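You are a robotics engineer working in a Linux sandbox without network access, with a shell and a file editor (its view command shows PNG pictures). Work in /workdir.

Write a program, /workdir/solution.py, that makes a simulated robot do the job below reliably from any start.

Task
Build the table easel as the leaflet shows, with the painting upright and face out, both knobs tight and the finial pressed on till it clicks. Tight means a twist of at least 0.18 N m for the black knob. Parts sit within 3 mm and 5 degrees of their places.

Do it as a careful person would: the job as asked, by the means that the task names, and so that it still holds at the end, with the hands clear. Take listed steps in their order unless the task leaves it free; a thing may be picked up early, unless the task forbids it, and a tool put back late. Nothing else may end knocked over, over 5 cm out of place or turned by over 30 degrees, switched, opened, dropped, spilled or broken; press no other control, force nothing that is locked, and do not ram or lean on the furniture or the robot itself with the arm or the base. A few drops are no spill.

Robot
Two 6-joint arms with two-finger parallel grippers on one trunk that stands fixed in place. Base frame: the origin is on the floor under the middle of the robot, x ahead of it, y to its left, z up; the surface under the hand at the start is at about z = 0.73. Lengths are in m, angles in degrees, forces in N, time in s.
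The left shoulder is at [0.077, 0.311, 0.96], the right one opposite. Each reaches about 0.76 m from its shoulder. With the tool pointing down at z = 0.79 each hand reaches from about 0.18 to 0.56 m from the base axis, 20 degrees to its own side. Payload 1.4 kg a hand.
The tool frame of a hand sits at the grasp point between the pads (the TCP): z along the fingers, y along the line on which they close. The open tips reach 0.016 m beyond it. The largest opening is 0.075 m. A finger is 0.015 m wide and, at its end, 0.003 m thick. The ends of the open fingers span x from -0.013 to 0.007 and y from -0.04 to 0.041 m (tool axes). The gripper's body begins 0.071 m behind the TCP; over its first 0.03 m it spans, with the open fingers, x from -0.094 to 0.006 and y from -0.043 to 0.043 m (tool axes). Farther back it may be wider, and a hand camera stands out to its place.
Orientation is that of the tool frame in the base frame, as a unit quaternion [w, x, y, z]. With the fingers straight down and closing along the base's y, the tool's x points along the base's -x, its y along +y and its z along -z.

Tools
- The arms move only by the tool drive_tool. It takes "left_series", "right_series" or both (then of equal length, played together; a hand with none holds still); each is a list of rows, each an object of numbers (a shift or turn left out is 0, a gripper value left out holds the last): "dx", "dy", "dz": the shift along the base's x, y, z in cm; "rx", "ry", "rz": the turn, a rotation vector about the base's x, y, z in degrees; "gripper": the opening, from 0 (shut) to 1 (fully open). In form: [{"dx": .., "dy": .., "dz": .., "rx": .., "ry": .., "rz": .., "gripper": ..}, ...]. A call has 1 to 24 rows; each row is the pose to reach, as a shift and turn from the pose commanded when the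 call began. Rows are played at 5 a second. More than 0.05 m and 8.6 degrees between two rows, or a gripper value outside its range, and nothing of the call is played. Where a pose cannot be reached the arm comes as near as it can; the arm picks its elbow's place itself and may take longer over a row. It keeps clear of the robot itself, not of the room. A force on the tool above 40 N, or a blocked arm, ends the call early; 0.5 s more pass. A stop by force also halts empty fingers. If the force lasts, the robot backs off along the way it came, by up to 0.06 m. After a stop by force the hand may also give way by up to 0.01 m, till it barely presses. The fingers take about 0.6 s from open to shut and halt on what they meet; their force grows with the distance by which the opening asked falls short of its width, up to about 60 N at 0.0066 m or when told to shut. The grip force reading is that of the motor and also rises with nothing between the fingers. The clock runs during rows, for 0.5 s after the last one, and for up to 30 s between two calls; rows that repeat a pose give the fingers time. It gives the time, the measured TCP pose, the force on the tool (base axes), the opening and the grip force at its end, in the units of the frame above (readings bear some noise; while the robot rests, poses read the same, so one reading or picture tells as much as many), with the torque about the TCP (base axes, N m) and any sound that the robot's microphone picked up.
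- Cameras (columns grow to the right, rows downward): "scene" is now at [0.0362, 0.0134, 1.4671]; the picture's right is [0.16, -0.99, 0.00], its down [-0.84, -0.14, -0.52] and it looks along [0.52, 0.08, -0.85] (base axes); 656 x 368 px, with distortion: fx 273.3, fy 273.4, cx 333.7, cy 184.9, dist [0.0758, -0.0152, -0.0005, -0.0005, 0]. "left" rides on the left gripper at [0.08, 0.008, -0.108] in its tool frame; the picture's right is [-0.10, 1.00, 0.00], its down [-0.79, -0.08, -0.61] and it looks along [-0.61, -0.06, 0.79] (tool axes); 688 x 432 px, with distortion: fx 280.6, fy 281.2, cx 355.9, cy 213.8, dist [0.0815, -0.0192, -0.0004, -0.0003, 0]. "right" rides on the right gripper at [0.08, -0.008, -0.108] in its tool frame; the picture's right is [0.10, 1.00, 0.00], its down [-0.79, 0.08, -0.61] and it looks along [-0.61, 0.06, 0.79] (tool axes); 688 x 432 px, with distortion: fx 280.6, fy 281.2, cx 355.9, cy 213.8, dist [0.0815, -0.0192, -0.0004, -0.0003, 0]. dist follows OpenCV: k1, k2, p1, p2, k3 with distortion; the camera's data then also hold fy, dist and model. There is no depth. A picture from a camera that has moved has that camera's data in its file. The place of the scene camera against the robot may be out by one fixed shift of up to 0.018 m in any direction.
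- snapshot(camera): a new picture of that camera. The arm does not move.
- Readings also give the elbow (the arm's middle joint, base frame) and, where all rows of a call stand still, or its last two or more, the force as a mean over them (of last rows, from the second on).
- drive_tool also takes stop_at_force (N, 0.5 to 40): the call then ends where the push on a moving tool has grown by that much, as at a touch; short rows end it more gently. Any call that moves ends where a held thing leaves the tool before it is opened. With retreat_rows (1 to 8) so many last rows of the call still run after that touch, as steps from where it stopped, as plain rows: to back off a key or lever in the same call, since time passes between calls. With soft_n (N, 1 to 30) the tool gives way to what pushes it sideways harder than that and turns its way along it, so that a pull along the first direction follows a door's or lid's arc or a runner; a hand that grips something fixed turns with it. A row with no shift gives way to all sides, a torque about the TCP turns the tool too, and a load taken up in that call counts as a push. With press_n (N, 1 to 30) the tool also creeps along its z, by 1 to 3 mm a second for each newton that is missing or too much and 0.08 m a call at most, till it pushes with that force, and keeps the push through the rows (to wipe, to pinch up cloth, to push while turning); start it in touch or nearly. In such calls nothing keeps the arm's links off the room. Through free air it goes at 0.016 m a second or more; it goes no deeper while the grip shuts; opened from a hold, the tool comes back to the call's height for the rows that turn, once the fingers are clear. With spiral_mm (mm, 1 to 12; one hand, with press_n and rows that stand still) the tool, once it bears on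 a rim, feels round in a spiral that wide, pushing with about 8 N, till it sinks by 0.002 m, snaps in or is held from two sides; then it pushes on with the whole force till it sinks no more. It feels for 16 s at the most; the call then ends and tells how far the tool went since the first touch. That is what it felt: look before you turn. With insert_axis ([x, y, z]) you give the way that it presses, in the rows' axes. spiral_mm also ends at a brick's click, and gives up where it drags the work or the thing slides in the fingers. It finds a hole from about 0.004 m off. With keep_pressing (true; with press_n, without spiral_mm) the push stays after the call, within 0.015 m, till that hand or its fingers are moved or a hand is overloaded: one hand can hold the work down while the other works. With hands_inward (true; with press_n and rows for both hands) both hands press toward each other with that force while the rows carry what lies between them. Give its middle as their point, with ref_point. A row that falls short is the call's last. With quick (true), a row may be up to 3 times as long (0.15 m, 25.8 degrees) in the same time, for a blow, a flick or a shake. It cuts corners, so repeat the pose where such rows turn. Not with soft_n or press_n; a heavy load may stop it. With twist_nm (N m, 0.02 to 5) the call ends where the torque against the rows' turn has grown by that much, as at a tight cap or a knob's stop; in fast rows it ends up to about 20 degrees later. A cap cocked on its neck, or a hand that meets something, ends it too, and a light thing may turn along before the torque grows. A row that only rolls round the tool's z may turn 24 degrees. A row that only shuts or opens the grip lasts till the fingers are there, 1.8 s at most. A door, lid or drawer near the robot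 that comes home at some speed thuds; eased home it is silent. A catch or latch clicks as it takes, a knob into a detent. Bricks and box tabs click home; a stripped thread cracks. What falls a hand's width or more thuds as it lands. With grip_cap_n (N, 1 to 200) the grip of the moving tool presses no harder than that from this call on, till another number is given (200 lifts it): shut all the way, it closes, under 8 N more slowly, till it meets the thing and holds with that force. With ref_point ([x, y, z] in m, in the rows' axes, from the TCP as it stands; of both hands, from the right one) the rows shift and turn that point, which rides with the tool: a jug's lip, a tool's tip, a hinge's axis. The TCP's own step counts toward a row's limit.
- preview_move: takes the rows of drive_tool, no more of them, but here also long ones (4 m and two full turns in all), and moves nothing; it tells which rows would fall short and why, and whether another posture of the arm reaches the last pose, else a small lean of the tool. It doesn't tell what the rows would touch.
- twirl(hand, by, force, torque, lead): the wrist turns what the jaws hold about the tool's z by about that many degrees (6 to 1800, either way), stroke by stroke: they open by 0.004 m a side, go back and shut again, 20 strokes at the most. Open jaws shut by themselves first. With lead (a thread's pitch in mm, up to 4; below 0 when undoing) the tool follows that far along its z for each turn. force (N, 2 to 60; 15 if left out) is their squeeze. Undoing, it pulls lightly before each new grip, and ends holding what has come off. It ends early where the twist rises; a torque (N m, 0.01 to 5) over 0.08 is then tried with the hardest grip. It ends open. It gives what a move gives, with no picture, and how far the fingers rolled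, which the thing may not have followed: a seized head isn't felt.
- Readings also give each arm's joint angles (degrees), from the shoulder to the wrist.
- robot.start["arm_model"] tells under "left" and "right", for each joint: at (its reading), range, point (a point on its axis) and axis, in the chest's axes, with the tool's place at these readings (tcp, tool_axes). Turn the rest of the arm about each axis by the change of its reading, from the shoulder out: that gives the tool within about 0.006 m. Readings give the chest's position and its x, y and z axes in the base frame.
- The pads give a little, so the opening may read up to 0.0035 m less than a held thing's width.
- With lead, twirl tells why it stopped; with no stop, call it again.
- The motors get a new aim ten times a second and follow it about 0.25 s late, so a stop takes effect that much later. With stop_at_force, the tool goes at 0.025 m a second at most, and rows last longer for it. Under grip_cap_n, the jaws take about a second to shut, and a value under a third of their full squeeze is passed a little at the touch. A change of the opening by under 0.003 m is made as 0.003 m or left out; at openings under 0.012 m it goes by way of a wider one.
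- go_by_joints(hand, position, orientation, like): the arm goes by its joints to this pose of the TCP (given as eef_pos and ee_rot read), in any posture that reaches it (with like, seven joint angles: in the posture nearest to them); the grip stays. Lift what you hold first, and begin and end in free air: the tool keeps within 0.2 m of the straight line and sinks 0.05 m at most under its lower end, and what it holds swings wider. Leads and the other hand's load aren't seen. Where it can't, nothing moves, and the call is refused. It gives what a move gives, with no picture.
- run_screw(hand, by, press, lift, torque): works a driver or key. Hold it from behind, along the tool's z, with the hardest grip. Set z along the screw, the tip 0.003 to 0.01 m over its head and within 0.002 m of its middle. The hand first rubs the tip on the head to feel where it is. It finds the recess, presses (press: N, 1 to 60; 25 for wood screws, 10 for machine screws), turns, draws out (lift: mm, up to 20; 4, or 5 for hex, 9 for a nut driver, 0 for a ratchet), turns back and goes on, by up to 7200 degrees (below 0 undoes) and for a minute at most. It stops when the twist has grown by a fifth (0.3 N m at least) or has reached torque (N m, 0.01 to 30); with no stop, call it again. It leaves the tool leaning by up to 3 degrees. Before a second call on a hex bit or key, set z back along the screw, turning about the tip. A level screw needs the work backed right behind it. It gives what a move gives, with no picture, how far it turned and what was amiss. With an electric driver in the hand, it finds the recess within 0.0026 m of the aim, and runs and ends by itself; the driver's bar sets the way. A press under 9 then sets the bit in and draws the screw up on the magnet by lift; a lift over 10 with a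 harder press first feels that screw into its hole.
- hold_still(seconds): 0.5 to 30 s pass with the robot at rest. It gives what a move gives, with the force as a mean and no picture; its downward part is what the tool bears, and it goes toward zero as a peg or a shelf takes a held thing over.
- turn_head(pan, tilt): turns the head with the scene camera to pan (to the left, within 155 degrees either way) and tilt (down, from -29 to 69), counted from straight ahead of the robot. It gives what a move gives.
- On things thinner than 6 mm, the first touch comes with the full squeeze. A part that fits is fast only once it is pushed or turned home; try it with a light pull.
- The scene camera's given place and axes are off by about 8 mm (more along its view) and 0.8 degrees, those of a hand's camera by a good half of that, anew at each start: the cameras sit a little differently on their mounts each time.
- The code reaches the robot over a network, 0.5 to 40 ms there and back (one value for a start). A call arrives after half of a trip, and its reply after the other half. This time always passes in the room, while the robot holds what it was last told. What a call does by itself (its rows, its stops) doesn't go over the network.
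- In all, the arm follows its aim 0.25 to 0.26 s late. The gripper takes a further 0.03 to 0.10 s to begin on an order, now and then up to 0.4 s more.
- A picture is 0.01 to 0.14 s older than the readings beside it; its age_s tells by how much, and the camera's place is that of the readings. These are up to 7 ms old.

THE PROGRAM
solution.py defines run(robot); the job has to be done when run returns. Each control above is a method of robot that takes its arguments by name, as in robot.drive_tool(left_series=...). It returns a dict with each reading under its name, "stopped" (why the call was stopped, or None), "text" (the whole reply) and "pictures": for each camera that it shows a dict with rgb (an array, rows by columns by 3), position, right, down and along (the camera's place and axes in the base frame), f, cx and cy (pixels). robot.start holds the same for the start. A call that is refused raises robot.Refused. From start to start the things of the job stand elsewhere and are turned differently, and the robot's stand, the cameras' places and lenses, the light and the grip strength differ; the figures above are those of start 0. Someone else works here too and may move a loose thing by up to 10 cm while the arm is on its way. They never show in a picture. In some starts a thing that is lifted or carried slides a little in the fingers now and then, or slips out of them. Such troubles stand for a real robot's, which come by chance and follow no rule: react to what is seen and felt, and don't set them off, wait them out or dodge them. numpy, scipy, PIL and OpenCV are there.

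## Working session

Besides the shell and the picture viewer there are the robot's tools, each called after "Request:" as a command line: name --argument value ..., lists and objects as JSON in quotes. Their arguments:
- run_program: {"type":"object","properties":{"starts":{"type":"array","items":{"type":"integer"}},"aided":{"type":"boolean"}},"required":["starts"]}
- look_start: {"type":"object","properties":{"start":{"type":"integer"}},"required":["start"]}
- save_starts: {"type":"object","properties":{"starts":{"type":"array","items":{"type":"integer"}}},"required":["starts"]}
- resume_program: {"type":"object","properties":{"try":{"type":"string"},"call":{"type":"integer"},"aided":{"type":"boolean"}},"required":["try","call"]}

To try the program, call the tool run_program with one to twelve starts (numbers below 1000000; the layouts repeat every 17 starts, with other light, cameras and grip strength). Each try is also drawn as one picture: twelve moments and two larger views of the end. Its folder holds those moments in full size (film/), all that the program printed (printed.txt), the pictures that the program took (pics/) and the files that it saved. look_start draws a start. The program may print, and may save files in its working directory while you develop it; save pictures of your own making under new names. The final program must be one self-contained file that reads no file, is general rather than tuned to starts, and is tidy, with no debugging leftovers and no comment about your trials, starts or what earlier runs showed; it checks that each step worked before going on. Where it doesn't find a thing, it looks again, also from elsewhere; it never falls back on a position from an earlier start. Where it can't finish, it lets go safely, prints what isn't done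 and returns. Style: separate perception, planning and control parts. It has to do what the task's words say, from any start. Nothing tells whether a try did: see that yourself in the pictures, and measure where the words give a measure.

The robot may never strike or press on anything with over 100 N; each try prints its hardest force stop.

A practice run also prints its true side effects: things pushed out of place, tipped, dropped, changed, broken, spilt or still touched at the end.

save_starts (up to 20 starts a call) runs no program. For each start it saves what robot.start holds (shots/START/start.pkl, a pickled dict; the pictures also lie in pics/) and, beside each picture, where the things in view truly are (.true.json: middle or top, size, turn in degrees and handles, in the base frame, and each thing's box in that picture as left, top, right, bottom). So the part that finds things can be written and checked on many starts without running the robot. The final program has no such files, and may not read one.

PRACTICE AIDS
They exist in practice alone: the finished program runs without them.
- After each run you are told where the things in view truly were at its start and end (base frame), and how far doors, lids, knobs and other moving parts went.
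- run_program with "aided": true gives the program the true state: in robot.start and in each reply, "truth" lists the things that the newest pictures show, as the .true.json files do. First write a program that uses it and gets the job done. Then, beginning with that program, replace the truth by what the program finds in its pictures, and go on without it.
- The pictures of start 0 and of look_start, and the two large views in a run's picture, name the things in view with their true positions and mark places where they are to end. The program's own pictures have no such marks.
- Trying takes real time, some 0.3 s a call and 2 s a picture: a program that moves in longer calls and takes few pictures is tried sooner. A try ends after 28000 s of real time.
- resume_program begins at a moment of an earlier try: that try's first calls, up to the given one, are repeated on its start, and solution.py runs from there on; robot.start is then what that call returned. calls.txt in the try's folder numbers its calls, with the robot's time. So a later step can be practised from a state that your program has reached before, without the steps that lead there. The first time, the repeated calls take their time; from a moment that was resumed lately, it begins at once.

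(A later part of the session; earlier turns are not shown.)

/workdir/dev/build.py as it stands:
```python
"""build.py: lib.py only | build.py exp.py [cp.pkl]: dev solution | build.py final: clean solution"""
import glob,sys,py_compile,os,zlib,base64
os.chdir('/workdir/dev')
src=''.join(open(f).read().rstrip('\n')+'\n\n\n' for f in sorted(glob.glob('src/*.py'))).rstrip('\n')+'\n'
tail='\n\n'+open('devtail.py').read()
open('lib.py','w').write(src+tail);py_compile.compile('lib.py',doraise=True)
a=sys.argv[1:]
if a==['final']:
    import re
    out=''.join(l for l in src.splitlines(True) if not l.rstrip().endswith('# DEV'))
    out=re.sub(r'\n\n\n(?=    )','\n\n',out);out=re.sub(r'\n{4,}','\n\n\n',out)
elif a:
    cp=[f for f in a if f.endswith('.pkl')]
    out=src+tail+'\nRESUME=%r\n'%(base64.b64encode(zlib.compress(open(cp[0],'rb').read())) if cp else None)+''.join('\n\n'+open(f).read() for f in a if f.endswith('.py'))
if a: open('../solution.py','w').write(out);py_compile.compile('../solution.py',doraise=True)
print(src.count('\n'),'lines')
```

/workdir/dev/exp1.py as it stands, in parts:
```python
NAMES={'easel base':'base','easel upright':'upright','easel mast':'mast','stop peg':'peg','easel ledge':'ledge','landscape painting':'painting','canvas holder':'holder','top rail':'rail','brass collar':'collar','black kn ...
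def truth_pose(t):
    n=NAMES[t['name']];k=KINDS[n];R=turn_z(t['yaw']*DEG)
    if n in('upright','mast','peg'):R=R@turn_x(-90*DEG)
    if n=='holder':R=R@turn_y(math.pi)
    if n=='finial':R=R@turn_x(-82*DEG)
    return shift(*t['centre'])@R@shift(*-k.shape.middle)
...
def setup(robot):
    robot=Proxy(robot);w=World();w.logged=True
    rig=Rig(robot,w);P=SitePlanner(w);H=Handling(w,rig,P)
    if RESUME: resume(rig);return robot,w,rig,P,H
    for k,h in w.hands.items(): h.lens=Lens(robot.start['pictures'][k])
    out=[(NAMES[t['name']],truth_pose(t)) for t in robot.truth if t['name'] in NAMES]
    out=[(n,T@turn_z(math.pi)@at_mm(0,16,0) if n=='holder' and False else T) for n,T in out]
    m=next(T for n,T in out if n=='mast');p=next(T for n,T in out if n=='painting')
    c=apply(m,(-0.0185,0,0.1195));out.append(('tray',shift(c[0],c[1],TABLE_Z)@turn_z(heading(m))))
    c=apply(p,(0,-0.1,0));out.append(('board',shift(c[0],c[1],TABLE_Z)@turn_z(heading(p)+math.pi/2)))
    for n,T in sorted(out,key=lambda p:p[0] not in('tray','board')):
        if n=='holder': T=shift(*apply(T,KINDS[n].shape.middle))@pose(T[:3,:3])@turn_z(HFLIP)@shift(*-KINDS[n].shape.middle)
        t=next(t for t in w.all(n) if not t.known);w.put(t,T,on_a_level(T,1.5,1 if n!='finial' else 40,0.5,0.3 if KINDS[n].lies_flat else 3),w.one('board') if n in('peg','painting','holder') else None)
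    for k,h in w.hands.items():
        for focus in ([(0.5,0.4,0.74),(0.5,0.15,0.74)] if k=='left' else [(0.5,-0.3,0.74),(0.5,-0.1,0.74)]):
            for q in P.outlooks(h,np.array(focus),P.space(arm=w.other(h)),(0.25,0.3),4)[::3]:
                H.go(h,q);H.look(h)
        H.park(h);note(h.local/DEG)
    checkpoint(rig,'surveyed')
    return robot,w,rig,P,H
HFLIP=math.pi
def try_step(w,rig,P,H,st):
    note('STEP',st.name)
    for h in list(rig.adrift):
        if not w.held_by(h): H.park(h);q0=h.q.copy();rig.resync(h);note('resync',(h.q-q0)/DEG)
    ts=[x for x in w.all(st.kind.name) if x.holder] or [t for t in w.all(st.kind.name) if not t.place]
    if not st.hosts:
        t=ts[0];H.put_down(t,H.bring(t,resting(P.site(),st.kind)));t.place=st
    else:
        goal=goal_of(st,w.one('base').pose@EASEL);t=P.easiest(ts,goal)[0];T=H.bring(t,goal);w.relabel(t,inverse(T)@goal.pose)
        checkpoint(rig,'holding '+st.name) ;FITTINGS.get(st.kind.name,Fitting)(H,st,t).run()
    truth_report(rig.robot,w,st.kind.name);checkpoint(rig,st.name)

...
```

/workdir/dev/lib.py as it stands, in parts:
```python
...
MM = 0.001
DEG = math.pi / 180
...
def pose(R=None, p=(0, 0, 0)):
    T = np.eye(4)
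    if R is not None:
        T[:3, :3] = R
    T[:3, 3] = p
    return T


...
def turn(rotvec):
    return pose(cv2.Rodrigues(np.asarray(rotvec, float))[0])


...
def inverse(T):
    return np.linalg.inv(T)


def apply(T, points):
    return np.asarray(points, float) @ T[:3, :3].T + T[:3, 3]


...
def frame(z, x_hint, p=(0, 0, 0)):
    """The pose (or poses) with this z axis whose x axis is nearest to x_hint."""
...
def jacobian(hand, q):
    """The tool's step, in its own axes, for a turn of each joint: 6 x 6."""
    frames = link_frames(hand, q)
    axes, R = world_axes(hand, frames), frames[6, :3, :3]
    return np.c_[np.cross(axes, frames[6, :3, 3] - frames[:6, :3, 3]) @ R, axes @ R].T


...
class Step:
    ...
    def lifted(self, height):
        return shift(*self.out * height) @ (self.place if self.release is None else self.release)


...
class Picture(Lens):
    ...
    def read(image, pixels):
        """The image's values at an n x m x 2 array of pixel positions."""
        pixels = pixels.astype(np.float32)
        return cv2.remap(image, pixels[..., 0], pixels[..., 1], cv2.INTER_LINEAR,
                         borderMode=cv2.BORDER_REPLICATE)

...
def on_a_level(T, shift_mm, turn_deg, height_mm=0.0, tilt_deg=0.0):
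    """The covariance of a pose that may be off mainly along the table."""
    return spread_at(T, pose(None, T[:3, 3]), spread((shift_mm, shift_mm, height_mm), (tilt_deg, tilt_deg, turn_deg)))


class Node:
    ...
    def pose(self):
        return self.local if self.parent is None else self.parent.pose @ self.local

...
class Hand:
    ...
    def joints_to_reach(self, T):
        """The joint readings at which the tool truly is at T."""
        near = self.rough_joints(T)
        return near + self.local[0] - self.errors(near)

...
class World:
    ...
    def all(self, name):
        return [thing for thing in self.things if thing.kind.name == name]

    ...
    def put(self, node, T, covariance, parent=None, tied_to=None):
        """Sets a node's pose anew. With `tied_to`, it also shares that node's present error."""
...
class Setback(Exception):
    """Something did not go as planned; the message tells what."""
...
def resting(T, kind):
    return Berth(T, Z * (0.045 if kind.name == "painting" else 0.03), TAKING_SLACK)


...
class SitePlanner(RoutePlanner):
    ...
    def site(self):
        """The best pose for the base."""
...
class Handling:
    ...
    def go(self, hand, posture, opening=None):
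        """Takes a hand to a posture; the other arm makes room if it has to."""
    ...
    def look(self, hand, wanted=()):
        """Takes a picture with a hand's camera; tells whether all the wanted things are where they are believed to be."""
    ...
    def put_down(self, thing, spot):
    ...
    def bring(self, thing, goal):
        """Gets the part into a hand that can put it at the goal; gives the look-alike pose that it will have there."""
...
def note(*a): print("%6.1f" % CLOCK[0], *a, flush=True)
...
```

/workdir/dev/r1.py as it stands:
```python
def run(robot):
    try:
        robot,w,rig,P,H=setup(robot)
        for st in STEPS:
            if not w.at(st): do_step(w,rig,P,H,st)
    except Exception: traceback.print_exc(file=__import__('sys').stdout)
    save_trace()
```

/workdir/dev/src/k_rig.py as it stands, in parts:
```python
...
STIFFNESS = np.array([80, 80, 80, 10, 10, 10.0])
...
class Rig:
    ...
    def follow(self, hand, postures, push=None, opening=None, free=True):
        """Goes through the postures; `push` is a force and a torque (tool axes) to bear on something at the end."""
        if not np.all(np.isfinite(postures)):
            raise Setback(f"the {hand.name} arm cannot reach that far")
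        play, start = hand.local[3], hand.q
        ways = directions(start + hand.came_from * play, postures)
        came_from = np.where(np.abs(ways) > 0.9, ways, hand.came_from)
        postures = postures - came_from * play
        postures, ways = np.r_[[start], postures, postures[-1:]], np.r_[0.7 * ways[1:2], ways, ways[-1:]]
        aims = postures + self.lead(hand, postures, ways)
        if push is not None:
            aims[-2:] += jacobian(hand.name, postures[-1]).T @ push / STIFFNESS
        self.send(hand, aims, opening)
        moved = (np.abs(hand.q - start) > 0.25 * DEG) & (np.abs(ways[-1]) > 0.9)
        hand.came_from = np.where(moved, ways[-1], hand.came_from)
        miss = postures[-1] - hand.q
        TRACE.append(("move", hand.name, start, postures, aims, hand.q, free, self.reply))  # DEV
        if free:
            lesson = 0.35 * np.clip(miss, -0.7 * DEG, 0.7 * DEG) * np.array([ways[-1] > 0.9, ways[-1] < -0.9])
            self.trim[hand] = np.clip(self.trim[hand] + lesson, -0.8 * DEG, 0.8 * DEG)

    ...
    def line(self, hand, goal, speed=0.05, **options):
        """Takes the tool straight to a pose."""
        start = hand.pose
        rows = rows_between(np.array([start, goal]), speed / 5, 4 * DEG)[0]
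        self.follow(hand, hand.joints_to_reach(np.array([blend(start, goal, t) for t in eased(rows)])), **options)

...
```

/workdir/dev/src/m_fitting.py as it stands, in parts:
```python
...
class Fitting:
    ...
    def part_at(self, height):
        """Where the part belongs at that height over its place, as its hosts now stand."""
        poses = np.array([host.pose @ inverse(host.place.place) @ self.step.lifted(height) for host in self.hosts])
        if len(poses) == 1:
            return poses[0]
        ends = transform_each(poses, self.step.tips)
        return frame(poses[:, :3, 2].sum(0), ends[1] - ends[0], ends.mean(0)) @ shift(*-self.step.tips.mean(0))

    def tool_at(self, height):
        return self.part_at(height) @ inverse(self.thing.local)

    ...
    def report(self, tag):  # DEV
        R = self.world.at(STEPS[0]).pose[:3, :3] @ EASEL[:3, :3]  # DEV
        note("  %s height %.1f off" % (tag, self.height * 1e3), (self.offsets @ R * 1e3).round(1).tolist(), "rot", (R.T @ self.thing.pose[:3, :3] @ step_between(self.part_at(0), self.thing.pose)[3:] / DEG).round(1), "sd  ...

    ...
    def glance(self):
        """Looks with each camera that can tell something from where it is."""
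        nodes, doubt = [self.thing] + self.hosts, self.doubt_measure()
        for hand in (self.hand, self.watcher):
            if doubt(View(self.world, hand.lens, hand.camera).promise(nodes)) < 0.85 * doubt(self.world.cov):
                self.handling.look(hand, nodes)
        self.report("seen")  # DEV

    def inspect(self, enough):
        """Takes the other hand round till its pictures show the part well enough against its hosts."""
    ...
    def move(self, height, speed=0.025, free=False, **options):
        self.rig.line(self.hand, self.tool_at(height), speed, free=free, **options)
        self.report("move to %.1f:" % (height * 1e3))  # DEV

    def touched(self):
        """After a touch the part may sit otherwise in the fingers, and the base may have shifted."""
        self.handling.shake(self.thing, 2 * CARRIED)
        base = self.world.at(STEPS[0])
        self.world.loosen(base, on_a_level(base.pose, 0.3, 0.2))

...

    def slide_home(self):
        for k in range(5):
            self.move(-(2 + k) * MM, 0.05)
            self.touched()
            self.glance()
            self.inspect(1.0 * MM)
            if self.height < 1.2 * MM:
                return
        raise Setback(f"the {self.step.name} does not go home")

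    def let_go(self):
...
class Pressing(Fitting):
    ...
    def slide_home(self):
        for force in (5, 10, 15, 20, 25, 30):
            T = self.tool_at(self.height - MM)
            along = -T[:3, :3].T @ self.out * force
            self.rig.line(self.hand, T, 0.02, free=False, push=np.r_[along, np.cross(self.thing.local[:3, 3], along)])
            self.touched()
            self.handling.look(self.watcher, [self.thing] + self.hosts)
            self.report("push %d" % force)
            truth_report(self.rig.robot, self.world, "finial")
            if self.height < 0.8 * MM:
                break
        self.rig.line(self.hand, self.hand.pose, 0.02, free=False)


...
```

```bash
cd /workdir && ls runs/018_start2 && grep -v "^ *[0-9.]*    *\(site\|base\|mast\|left\|right\|ledge\|painting\|holder\|rail\|finial\)" runs/018_start2/printed.txt | cut -c1-220 | sed -n 18,200p
```

```text
calls.txt
cp0019.pkl
cp0067.pkl
cp0091.pkl
cp0112.pkl
cp0135.pkl
film
film.png
pics
printed.txt
solution.py
trace.pkl
 [ 0.   -0.   -0.   -0.    0.    0.  ]]
  41.7 CHECKPOINT 19 surveyed
  41.7 STEP base
  41.7  route base 1.9 left table [-7.  6. 37.] [ 0.71 -0.12 -0.7 ] [-0.    0.98 -0.17] [ 0.29 -0.06  0.73]
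  74.9   look left #21 10 bad: [] [('base', True, '[-0.6 -2.0 -0.5|-0.7 0.3 -0.2]')]
  76.8   look left #23 9 bad: [] [('base', True, '[0.3 0.3 -0.1|-0.0 -0.1 0.0]')]
  80.5   reach [0.5 -0.4 -0.5|0.2 -0.2 -0.1]
  81.4   grip 0.0418 0.042 55.2
  83.8   look left #28 8 bad: [] [('base', True, '[0.1 0.0 0.0|0.1 0.1 0.1]')]
  83.8  route base 1.6 left table [-8.  6. 37.] [ 0.71 -0.12 -0.69] [ 0.    0.98 -0.17] [ 0.28 -0.18  0.73]
  89.0   look left #30 5 bad: ['finial'] [('base', True, '[0.0 -0.0 0.1|0.0 -0.0 0.0]')]
  93.1   put down [0.0 0.0 -0.1|0.1 -0.0 -0.0]
  96.4   look left #35 7 bad: [] [('base', True, '[0.4 -0.3 -0.4|-0.2 -0.0 -0.3]')]
  96.4  route base 0.1 right goal [ 5.  5. 36.] [ 0.   -0.17 -0.98] [-0.   -0.98  0.17] [0.36 0.   0.73]
 107.6   look right #38 2 bad: [] [('base', True, '[-0.8 -1.3 0.6|-0.1 0.0 0.0]')]
 109.5   look right #40 2 bad: [] [('base', True, '[0.5 0.0 0.1|-0.1 -0.0 -0.1]')]
 113.0   reach [0.2 -0.0 -0.6|0.2 -0.0 0.0]
 113.9   grip 0.0418 0.042 55.0
 116.3 MISSING the base slipped out of the fingers
 122.0 REFOUND {'name': 'easel base', 'centre': [0.284, -0.183, 0.756], 'size': [0.2, 0.17, 0.051], 'yaw': -81.0, 'tilt': 0, 'foot_top_z': [0.73, 0.781]}
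 122.0 STEP base
 122.8 resync [ 0.07  0.02  0.07 -0.04 -0.1  -0.04]
 123.5 resync [ 0.05 -0.    0.   -0.    0.01  0.05]
 123.5  route base 0.1 right goal [ 5.  5. 36.] [ 0.   -0.17 -0.98] [-0.   -0.98  0.17] [0.36 0.   0.73]
 155.1   look right #53 2 bad: [] [('base', True, '[-0.4 0.1 -0.4|-0.3 0.1 0.1]')]
 157.0   look right #55 2 bad: [] [('base', True, '[0.2 0.2 -0.1|0.1 -0.0 0.0]')]
 160.7   reach [0.1 0.0 -0.1|-0.1 0.1 0.1]
 161.6   grip 0.0418 0.042 55.0
 163.8   look right #60 2 bad: [] [('base', True, '[-0.1 -0.2 -0.2|-0.0 0.0 0.3]')]
 163.8  route base 0.0 right goal [ 5.  6. 37.] [ 0.   -0.17 -0.98] [-0.   -0.98  0.17] [0.36 0.   0.73]
 169.4   look right #62 6 bad: [] [('base', True, '[0.0 -0.1 -0.1|-0.0 -0.0 -0.0]')]
 173.4   put down [0.1 0.1 0.8|0.3 -0.3 -0.0]
 177.0   look right #67 8 bad: [] [('base', True, '[-0.4 -1.5 0.7|-0.5 -0.2 -0.2]')]
 177.0 CHECKPOINT 67 base
 177.0 STEP mast
 177.0  route mast 3.7 left other hand [ -0.  -5. 100.] [0.   0.92 0.38] [-1. -0.  0.] [ 0.49 -0.    0.88]
 185.6   look left #70 6 bad: [] [('mast', True, '[-0.0 -0.1 0.2|0.0 0.0 -0.0]')]
 187.6   look left #72 6 bad: [] [('mast', True, '[0.2 -0.0 0.3|-0.0 0.1 0.1]')]
 191.3   reach [-1.2 -0.3 0.0|-0.0 -0.0 -0.0]
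 192.2   grip 0.0252 0.026000000000000002 54.8
 194.4   look left #77 6 bad: [] [('mast', True, '[0.1 0.1 0.0|0.1 -0.1 -0.0]')]
 194.4  route mast 3.3 left other hand [  0.  -6. 101.] [-0.    0.92  0.38] [-1. -0.  0.] [ 0.49 -0.    0.88]
 201.9   look left #80 7 bad: [] [('mast', True, '[-0.1 -0.2 -0.0|-0.1 0.0 0.0]')]
 207.3   look right #82 6 bad: [] [('mast', True, '[0.0 -0.7 -1.9|-1.7 -0.1 -0.1]')]
 209.4   look right #84 6 bad: [] [('mast', True, '[-0.9 -0.0 -0.1|-0.0 0.1 -0.1]')]
 213.1   reach [2.1 1.1 2.0|-0.3 0.2 0.2]
 214.7   reach [-0.1 0.3 1.1|-0.1 0.1 -0.1]
 215.6   grip 0.0154 0.016 54.9
 219.3   look right #91 6 bad: [] [('mast', True, '[-0.5 0.5 -0.2|0.2 -0.0 0.0]')]
 219.3  route mast 0.1 right goal [  3.  -0. 155.] [ 0.79 -0.   -0.61] [-0. -1.  0.] [ 0.36 -0.    0.75]
 219.3 CHECKPOINT 91 holding mast
 235.9   move to 44.0: height 43.6 off [[1.6, -1.9, 0.0]] rot [-0.3 -0.3  0. ] sd 2.05 F [-1.8, 1.1, 2.3]
 235.9   look right #97 7 bad: [] [('mast', True, '[-2.1 -0.0 -0.4|-0.0 1.0 0.1]'), ('base', True, '[-1.8 0.1 0.9|-0.1 0.3 -0.1]')]
 235.9   seen height 42.3 off [[1.1, -1.9, -0.0]] rot [-0.3  0.4  0.2] sd 0.60 F [-1.8, 1.1, 2.3]
 235.9   outlook 0.60 -> 0.48
 239.9   look left #99 3 bad: [] [('mast', True, '[-2.6 1.2 -1.5|0.3 0.9 -0.3]'), ('base', True, '[2.0 0.5 -0.0|0.0 -0.3 0.0]')]
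 239.9   seen height 40.8 off [[-3.3, -1.2, 0.0]] rot [ 0.   1.6 -0.1] sd 1.51 F [-1.1, 1.6, 4.0]
 239.9   outlook 1.50 -> 0.44
 243.1   look left #101 6 bad: [] [('mast', True, '[0.3 -0.6 0.3|-0.3 -0.2 0.1]'), ('base', True, '[0.0 -0.2 -0.7|-0.1 -0.1 0.0]')]
 243.1   seen height 41.9 off [[-3.0, -1.8, 0.0]] rot [-0.2  1.5 -0.1] sd 0.38 F [-2.5, 1.8, 2.6]
 244.9   move to 38.0: height 37.8 off [[-0.7, 0.5, -0.0]] rot [ 0.1  0.1 -0. ] sd 0.67 F [-0.3, 9.0, -2.3]
 246.8   move to 25.0: height 25.8 off [[-0.9, 0.3, 0.0]] rot [-0.2  0.1 -0. ] sd 0.85 F [0.5, 0.1, 3.0]
 246.8   look right #104 7 bad: ['painting'] [('mast', True, '[-0.2 -0.1 0.4|-0.1 -0.1 0.3]'), ('base', True, '[-0.7 0.2 0.1|-0.1 -0.0 -0.0]')]
 246.8   look left #105 6 bad: [] [('mast', True, '[0.5 -0.0 -0.6|-0.0 -0.1 -0.0]'), ('base', True, '[0.1 0.1 -0.6|0.0 -0.0 -0.0]')]
 246.8   seen height 26.1 off [[0.0, -0.3, 0.0]] rot [-0.3 -0.1  0.3] sd 0.45 F [0.5, 0.1, 3.0]
 249.2   move to -2.0: height -0.1 off [[1.1, -0.8, 0.0]] rot [-0.2 -0.   0.2] sd 0.78 F [1.5, -1.3, 4.2]
 249.2   look right #107 8 bad: [] [('mast', True, '[0.1 -0.1 0.1|-0.0 -0.0 0.0]'), ('base', True, '[1.1 -0.5 0.1|0.0 -0.1 0.2]')]
 249.2   look left #108 6 bad: [] [('mast', True, '[-0.5 0.3 -0.1|0.1 0.1 0.0]'), ('base', True, '[-0.1 0.1 -0.1|0.0 0.0 -0.0]')]
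 249.2   seen height 0.0 off [[-0.2, -0.2, -0.0]] rot [-0.2  0.1  0.2] sd 0.49 F [1.5, -1.3, 4.2]
 252.9   look right #111 8 bad: [] [('mast', True, '[-0.6 -0.3 -0.0|-0.5 0.0 0.1]')]
 252.9   look left #112 6 bad: [] [('mast', True, '[0.0 0.0 0.0|0.0 0.0 0.0]')]
 252.9   placed [-0.2 -0.5 -0.1|-0.5 0.0 0.1]
 252.9   truth easel mast [ 0.2  0.4 94.2] -24.0 11
 252.9 CHECKPOINT 112 mast
 252.9 STEP left upright
 252.9  route upright 4.0 left other hand [ -0.  -5. 100.] [0.   0.92 0.38] [-1. -0.  0.] [0.49 0.2  0.81]
 267.5   look left #116 6 bad: [] [('upright', True, '[-0.5 -0.4 0.6|0.2 -0.1 -0.1]')]
 269.4   look left #118 6 bad: [] [('upright', True, '[-0.2 0.0 -0.1|-0.1 0.2 -0.2]')]
 273.1   reach [0.7 0.1 -0.0|-0.1 0.0 -0.0]
 274.0   grip 0.0212 0.022 54.5
 276.2   look left #123 6 bad: [] [('upright', True, '[0.1 -0.2 0.0|0.0 -0.1 -0.0]')]
 276.2  route upright 3.5 left other hand [ 0. -5. 99.] [-0.    0.92  0.38] [-1. -0.  0.] [0.49 0.2  0.8 ]
 282.1   look left #125 5 bad: [] [('upright', True, '[-0.0 0.1 0.1|0.1 -0.0 -0.1]')]
 287.6   look right #127 6 bad: [] [('upright', True, '[0.7 -0.6 -0.8|-0.1 -0.1 -0.2]')]
 289.5   look right #129 6 bad: [] [('upright', True, '[-0.6 -0.1 -0.1|-0.0 0.1 0.1]')]
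 293.1   reach [1.0 0.5 -0.4|0.0 0.3 0.1]
 294.1   grip 0.0212 0.022 55.1
 297.8   look right #135 6 bad: ['upright'] [('upright', False, '[0.0 0.0 -0.0|0.0 -0.0 0.0]')]
 297.8  route upright 0.1 right goal [  3.  -4. 161.] [ 0.01  0.71 -0.7 ] [-1.  0. -0.] [ 0.42 -0.03  0.75]
 297.8 CHECKPOINT 135 holding left upright
 306.9   move to 44.0: height 45.1 off [[-0.4, 0.4, 0.0]] rot [0.  0.1 0.1] sd 4.98 F [0.5, -1.4, 3.6]
 306.9   look right #139 3 bad: ['upright'] [('upright', False, '[-0.0 -0.1 -0.0|0.0 -0.0 0.0]'), ('base', None, '[0.6 -0.2 0.3|0.0 -0.1 0.0]')]
 306.9   look left #140 5 bad: [] [('upright', True, '[-2.6 -6.3 -0.2|-2.1 0.8 -0.1]'), ('base', True, '[-0.1 0.2 0.4|0.0 -0.0 0.0]')]
 306.9   seen height 44.4 off [[-3.3, -5.9, 0.0]] rot [-2.2  1.   0.1] sd 2.30 F [0.5, -1.4, 3.6]
 306.9   outlook 2.30 -> 0.45
 315.8   look left #143 4 bad: [] [('upright', True, '[-0.5 2.7 -0.8|0.8 0.2 0.0]'), ('base', True, '[0.9 0.1 -0.2|-0.0 -0.2 0.1]')]
 315.8   seen height 43.8 off [[-4.7, -3.7, -0.0]] rot [-1.4  1.4  0. ] sd 0.35 F [1.2, -0.4, 4.4]
 317.7   move to 38.0: height 39.1 off [[-1.1, 0.1, 0.0]] rot [-0.1  0.1 -0.1] sd 0.78 F [-6.6, -3.0, -3.0]
 319.6   move to 25.0: height 26.4 off [[-0.7, -0.2, 0.0]] rot [ 0.   0.2 -0.1] sd 0.91 F [1.1, -2.4, 2.9]
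 319.6   look left #146 4 bad: [] [('upright', True, '[0.0 -0.8 -0.2|-0.3 -0.0 0.0]'), ('base', True, '[0.2 -0.2 0.1|-0.0 -0.0 -0.1]')]
 319.6   seen height 26.1 off [[-0.8, -0.8, 0.0]] rot [-0.3  0.1 -0.1] sd 0.78 F [1.1, -2.4, 2.9]
 321.8   move to -2.0: height 8.0 off [[-0.9, -2.2, 0.0]] rot [-0.5  0.3 -0. ] sd 1.04 F [-1.5, -4.6, 9.0]
 321.8   look left #148 4 bad: [] [('upright', True, '[0.9 2.1 -1.0|0.5 -0.2 0.1]'), ('base', True, '[0.4 0.2 -0.8|-0.0 -0.1 0.1]')]
 321.8   seen height 7.9 off [[-0.4, -0.4, 0.0]] rot [ 0.   0.2 -0.1] sd 0.85 F [-1.5, -4.6, 9.0]
 323.8   move to -3.0: height 7.8 off [[-0.2, -1.2, 0.0]] rot [-0.1  0.2 -0. ] sd 0.89 F [-2.6, -5.4, 10.4]
 323.8   look left #150 4 bad: [] [('upright', True, '[-0.0 1.0 -0.4|0.3 0.0 0.0]'), ('base', True, '[0.1 -0.1 -0.2|-0.0 -0.0 0.0]')]
 323.8   seen height 7.6 off [[-0.4, -0.2, -0.0]] rot [ 0.2  0.2 -0. ] sd 0.87 F [-2.6, -5.4, 10.4]
 325.7   move to -4.0: height 7.1 off [[2.0, -3.6, 0.0]] rot [-0.6 -0.1  0.4] sd 1.04 F [-4.3, -5.9, 11.7]
 325.7   look left #152 4 bad: [] [('upright', True, '[-1.8 4.5 -0.5|1.4 0.5 -0.1]'), ('base', True, '[-0.1 -0.2 -0.1|0.0 -0.0 0.1]')]
 325.7   seen height 6.7 off [[0.2, 1.1, -0.0]] rot [0.8 0.4 0.3] sd 0.95 F [-4.3, -5.9, 11.7]
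 327.7   move to -5.0: height 6.6 off [[-1.6, -2.4, 0.0]] rot [-0.7  0.1  0. ] sd 1.15 F [-3.3, -4.0, 11.2]
 327.7   look left #154 4 bad: [] [('upright', True, '[1.3 2.2 0.4|0.8 -0.3 0.1]'), ('base', True, '[-0.0 0.0 0.2|0.0 -0.0 0.0]')]
 327.7   seen height 6.8 off [[-0.3, -0.1, -0.0]] rot [ 0.  -0.2  0.1] sd 0.96 F [-3.3, -4.0, 11.2]
 329.7   move to -6.0: height 6.4 off [[-1.0, -4.3, 0.0]] rot [-0.9  0.  -0.1] sd 1.14 F [-2.9, -7.1, 14.0]
 329.7   look left #156 4 bad: [] [('upright', True, '[1.0 4.1 0.3|1.4 -0.3 0.1]'), ('base', True, '[0.1 -0.4 0.2|0.0 -0.0 -0.0]')]
 329.7   seen height 6.5 off [[-0.1, 0.2, -0.0]] rot [ 0.5 -0.2  0. ] sd 0.95 F [-2.9, -7.1, 14.0]
Traceback (most recent call last):
  File "solution.py", line 2607, in run
    if not w.at(st): do_step(w,rig,P,H,st)
                     ~~~~~~~^^^^^^^^^^^^^^
  File "solution.py", line 2589, in do_step
    try: return try_step(w,rig,P,H,st)
                ~~~~~~~~^^^^^^^^^^^^^^
  File "solution.py", line 2569, in try_step
    checkpoint(rig,'holding '+st.name) ;FITTINGS.get(st.kind.name,Fitting)(H,st,t).run()
                                        ~~~~~~~~~~~~~~~~~~~~~~~~~~~~~~~~~~~~~~~~~~~~~~^^
  File "solution.py", line 2376, in run
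    self.slide_home()
    ~~~~~~~~~~~~~~~^^
  File "solution.py", line 2361, in slide_home
    raise Setback(f"the {self.step.name} does not go home")
<run_path>.Setback: the left upright does not go home
```

View /workdir/runs/018_start2/film.png

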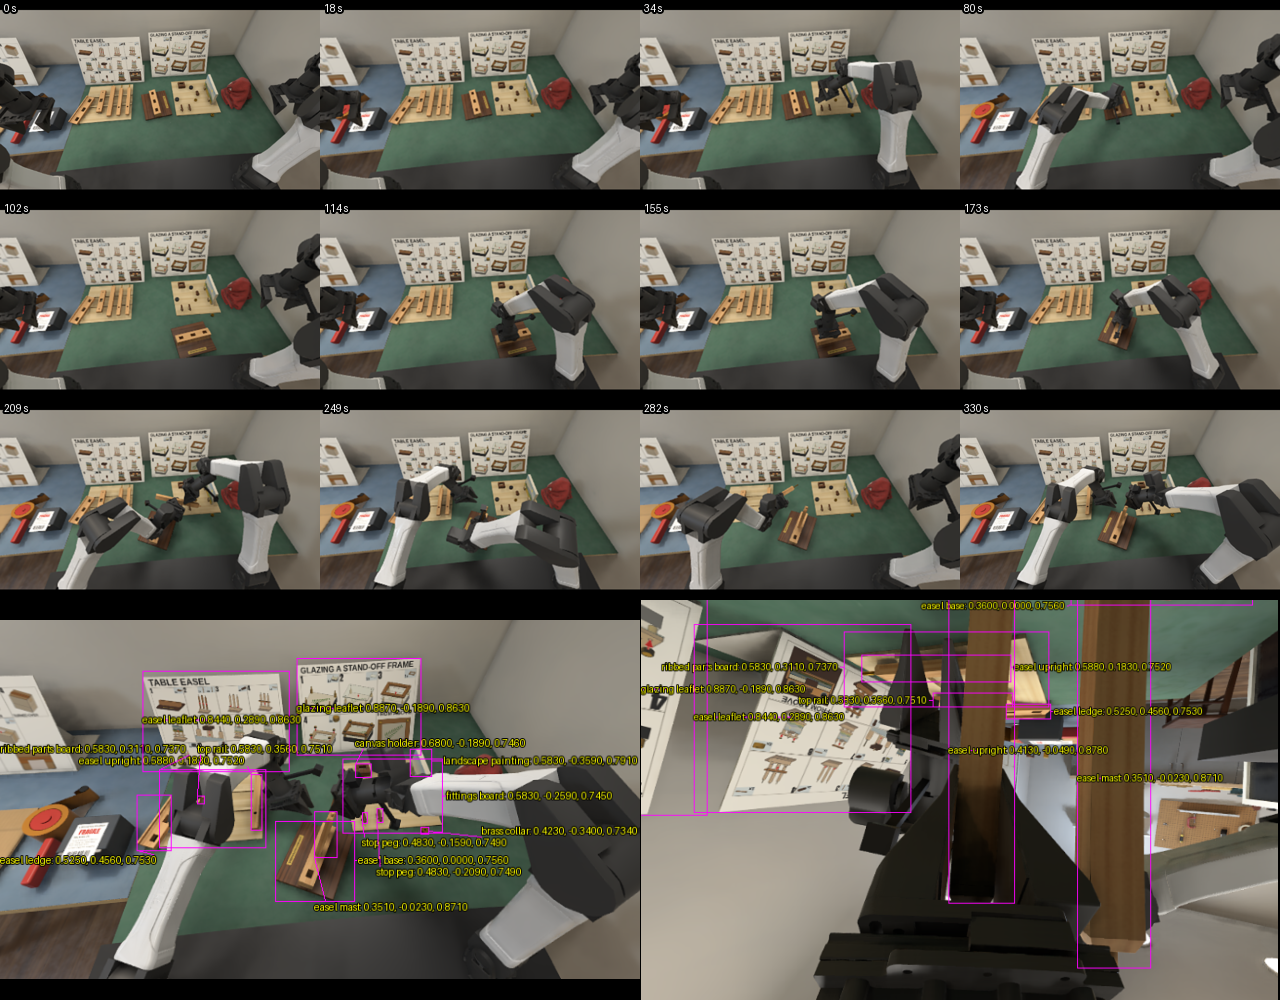

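```bash
cd /workdir && ls -la --time-style=full-iso runs/018_start1 runs/018_start2 | cut -c24-; tail -3 runs/018_start2/calls.txt; ls -la --time-style=full-iso runs/018_start2/pics | sed -n '4,8p;$p'; nproc; free -m
```

```text
nt    4096 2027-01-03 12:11:55.777265426 +0000 .
nt    4096 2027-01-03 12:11:19.005264082 +0000 ..
nt     389 1970-01-01 00:00:00.000000000 +0000 calls.txt
nt  319391 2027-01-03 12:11:50.517490201 +0000 cp0020.pkl
nt    4096 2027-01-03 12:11:55.765265426 +0000 film
nt 1236775 1970-01-01 00:00:00.000000000 +0000 film.png
nt    4096 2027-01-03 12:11:46.660123751 +0000 pics
nt    1778 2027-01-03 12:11:51.057265253 +0000 printed.txt
nt  126650 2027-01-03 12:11:18.754018925 +0000 solution.py
nt 2641464 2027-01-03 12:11:51.062384779 +0000 trace.pkl



nt     4096 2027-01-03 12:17:54.681278544 +0000 .
nt     4096 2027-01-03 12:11:19.005264082 +0000 ..
nt     3335 1970-01-01 00:00:00.000000000 +0000 calls.txt
nt   319550 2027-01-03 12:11:52.760653778 +0000 cp0019.pkl
nt   319572 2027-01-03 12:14:26.880933991 +0000 cp0067.pkl
nt   319583 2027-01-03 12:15:12.373272611 +0000 cp0091.pkl
nt   319584 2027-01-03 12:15:55.872955767 +0000 cp0112.pkl
nt   319595 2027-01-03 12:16:41.786170130 +0000 cp0135.pkl
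nt     4096 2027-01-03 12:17:54.661278543 +0000 film
nt  1397401 1970-01-01 00:00:00.000000000 +0000 film.png
nt     4096 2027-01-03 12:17:30.146730378 +0000 pics
nt    15773 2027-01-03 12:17:30.341277654 +0000 printed.txt
nt   126650 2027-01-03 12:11:19.010008539 +0000 solution.py
nt 17236913 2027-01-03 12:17:30.361277655 +0000 trace.pkl
154 327.7 s snapshot
155 329.7 s drive_tool
156 329.7 s snapshot
-rw-r--r-- 1 agent agent    278 1970-01-01 00:00:00.000000000 +0000 000_left.json
-rw-r--r-- 1 agent agent 433944 1970-01-01 00:00:00.000000000 +0000 000_left.png
-rw-r--r-- 1 agent agent    279 1970-01-01 00:00:00.000000000 +0000 000_right.json
-rw-r--r-- 1 agent agent 450338 1970-01-01 00:00:00.000000000 +0000 000_right.png
-rw-r--r-- 1 agent agent    278 1970-01-01 00:00:00.000000000 +0000 000_scene.json
-rw-r--r-- 1 agent agent 393462 1970-01-01 00:00:00.000000000 +0000 183_left.png
2
               total        used        free      shared  buff/cache   available
Mem:            3984         273        3796          13          78        3711
Swap:              0           0           0
```

```bash
cd /workdir/dev && python - <<'EOF'
def sub(f,a,b):
    s=open(f).read();assert s.count(a)>=1,(f,a);open(f,'w').write(s.replace(a,b))
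sub('exp1.py',"H.go(h,q);H.look(h)\n","""H.go(h,q);H.look(h)
                for x in robot.truth:
                    t=next((t for t in w.all(NAMES.get(x['name'])) if not t.known),None)
                    if t and all(np.linalg.norm(o.middle-x['centre'])>0.015 for o in w.all(t.kind.name) if o.known): w.put(t,truth_pose(x),on_a_level(truth_pose(x),2,1,1,3));note('added',x)
""")
sub('exp1.py',"    if not st.hosts:\n        t=ts[0];H.put_down(t,H.bring(t,resting(P.site(),st.kind)));t.place=st","    if not st.hosts:\n        if not SITES: SITES.append(P.site())\n        t=ts[0];H.put_down(t,H.bring(t,resting(SITES[0],st.kind)));t.place=st")
sub('exp1.py',"HFLIP=math.pi","HFLIP=math.pi;SITES=[]")
sub('src/k_rig.py','''`push` is a force and a torque (tool axes) to bear on something at the end."""''','''`push` is a force and a torque (tool axes) to bear on something meanwhile."""''')
sub('src/k_rig.py',"aims[-2:] += jacobian(hand.name, postures[-1]).T @ push / STIFFNESS",
"aims += np.outer(np.minimum(np.arange(len(aims)) / 3, 1), jacobian(hand.name, postures[-1]).T @ push / STIFFNESS)")
sub('src/m_fitting.py','''    def slide_home(self):
        for k in range(5):
            self.move(-(2 + k) * MM, 0.05)
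            self.touched()
            self.glance()
            self.inspect(1.0 * MM)
            if self.height < 1.2 * MM:
                return
        raise Setback(f"the {self.step.name} does not go home")
''','''    def push_of(self, force):
        """The force and torque at the tool that push the part along its way."""
        along = -self.hand.pose[:3, :3].T @ self.out * force
        return np.r_[along, np.cross(apply(self.thing.local, self.step.tips).mean(0), along)]

    def work_in(self, force):
        """Rocks a part that binds about its tips, pushing it on a little; then eases off."""
        start, back = self.height, inverse(self.thing.local)
        pivot = frame(self.step.out, (0.6, 0.7, 0.4), apply(self.step.lifted(0), self.step.tips).mean(0))
        pivot = inverse(self.step.lifted(0)) @ pivot
        lean = min(2.5 * DEG, 2.5 * MM / np.linalg.norm(back[:3, 3] - pivot[:3, 3]))
        tools = [self.part_at(start - 3 * MM * t) @ pivot @ turn(lean * math.sin(math.pi * t) * (X * math.cos(a) + Y * math.sin(a)))
                 @ inverse(pivot) @ back for t, a in zip(np.linspace(0, 1, 20), np.arange(20) * 50 * DEG)]
        self.rig.follow(self.hand, self.hand.joints_to_reach(np.array(tools)), self.push_of(force), free=False)
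        self.report("worked %d" % force)  # DEV
        self.move(self.height)

    def slide_home(self):
        self.move(-2 * MM, 0.05)
        for force in (3, 5, 5, 8, 8, 12, 12, 16, 16, 0):
            self.touched()
            self.glance()
            self.inspect(1.0 * MM)
            if self.height < 1.2 * MM:
                return
            before = self.height
            self.work_in(force)
            if before - self.height > 2 * MM and self.height > 3 * MM:
                self.move(-2 * MM, 0.03)
        raise Setback(f"the {self.step.name} does not go home")
''')
sub('src/m_fitting.py','''            T = self.tool_at(self.height - MM)
            along = -T[:3, :3].T @ self.out * force
            self.rig.line(self.hand, T, 0.02, free=False, push=np.r_[along, np.cross(self.thing.local[:3, 3], along)])
''','''            self.rig.line(self.hand, self.tool_at(self.height - MM), 0.002, free=False, push=self.push_of(force))
''')
EOF
python build.py exp1.py r1.py
```

```text
2483 lines
```

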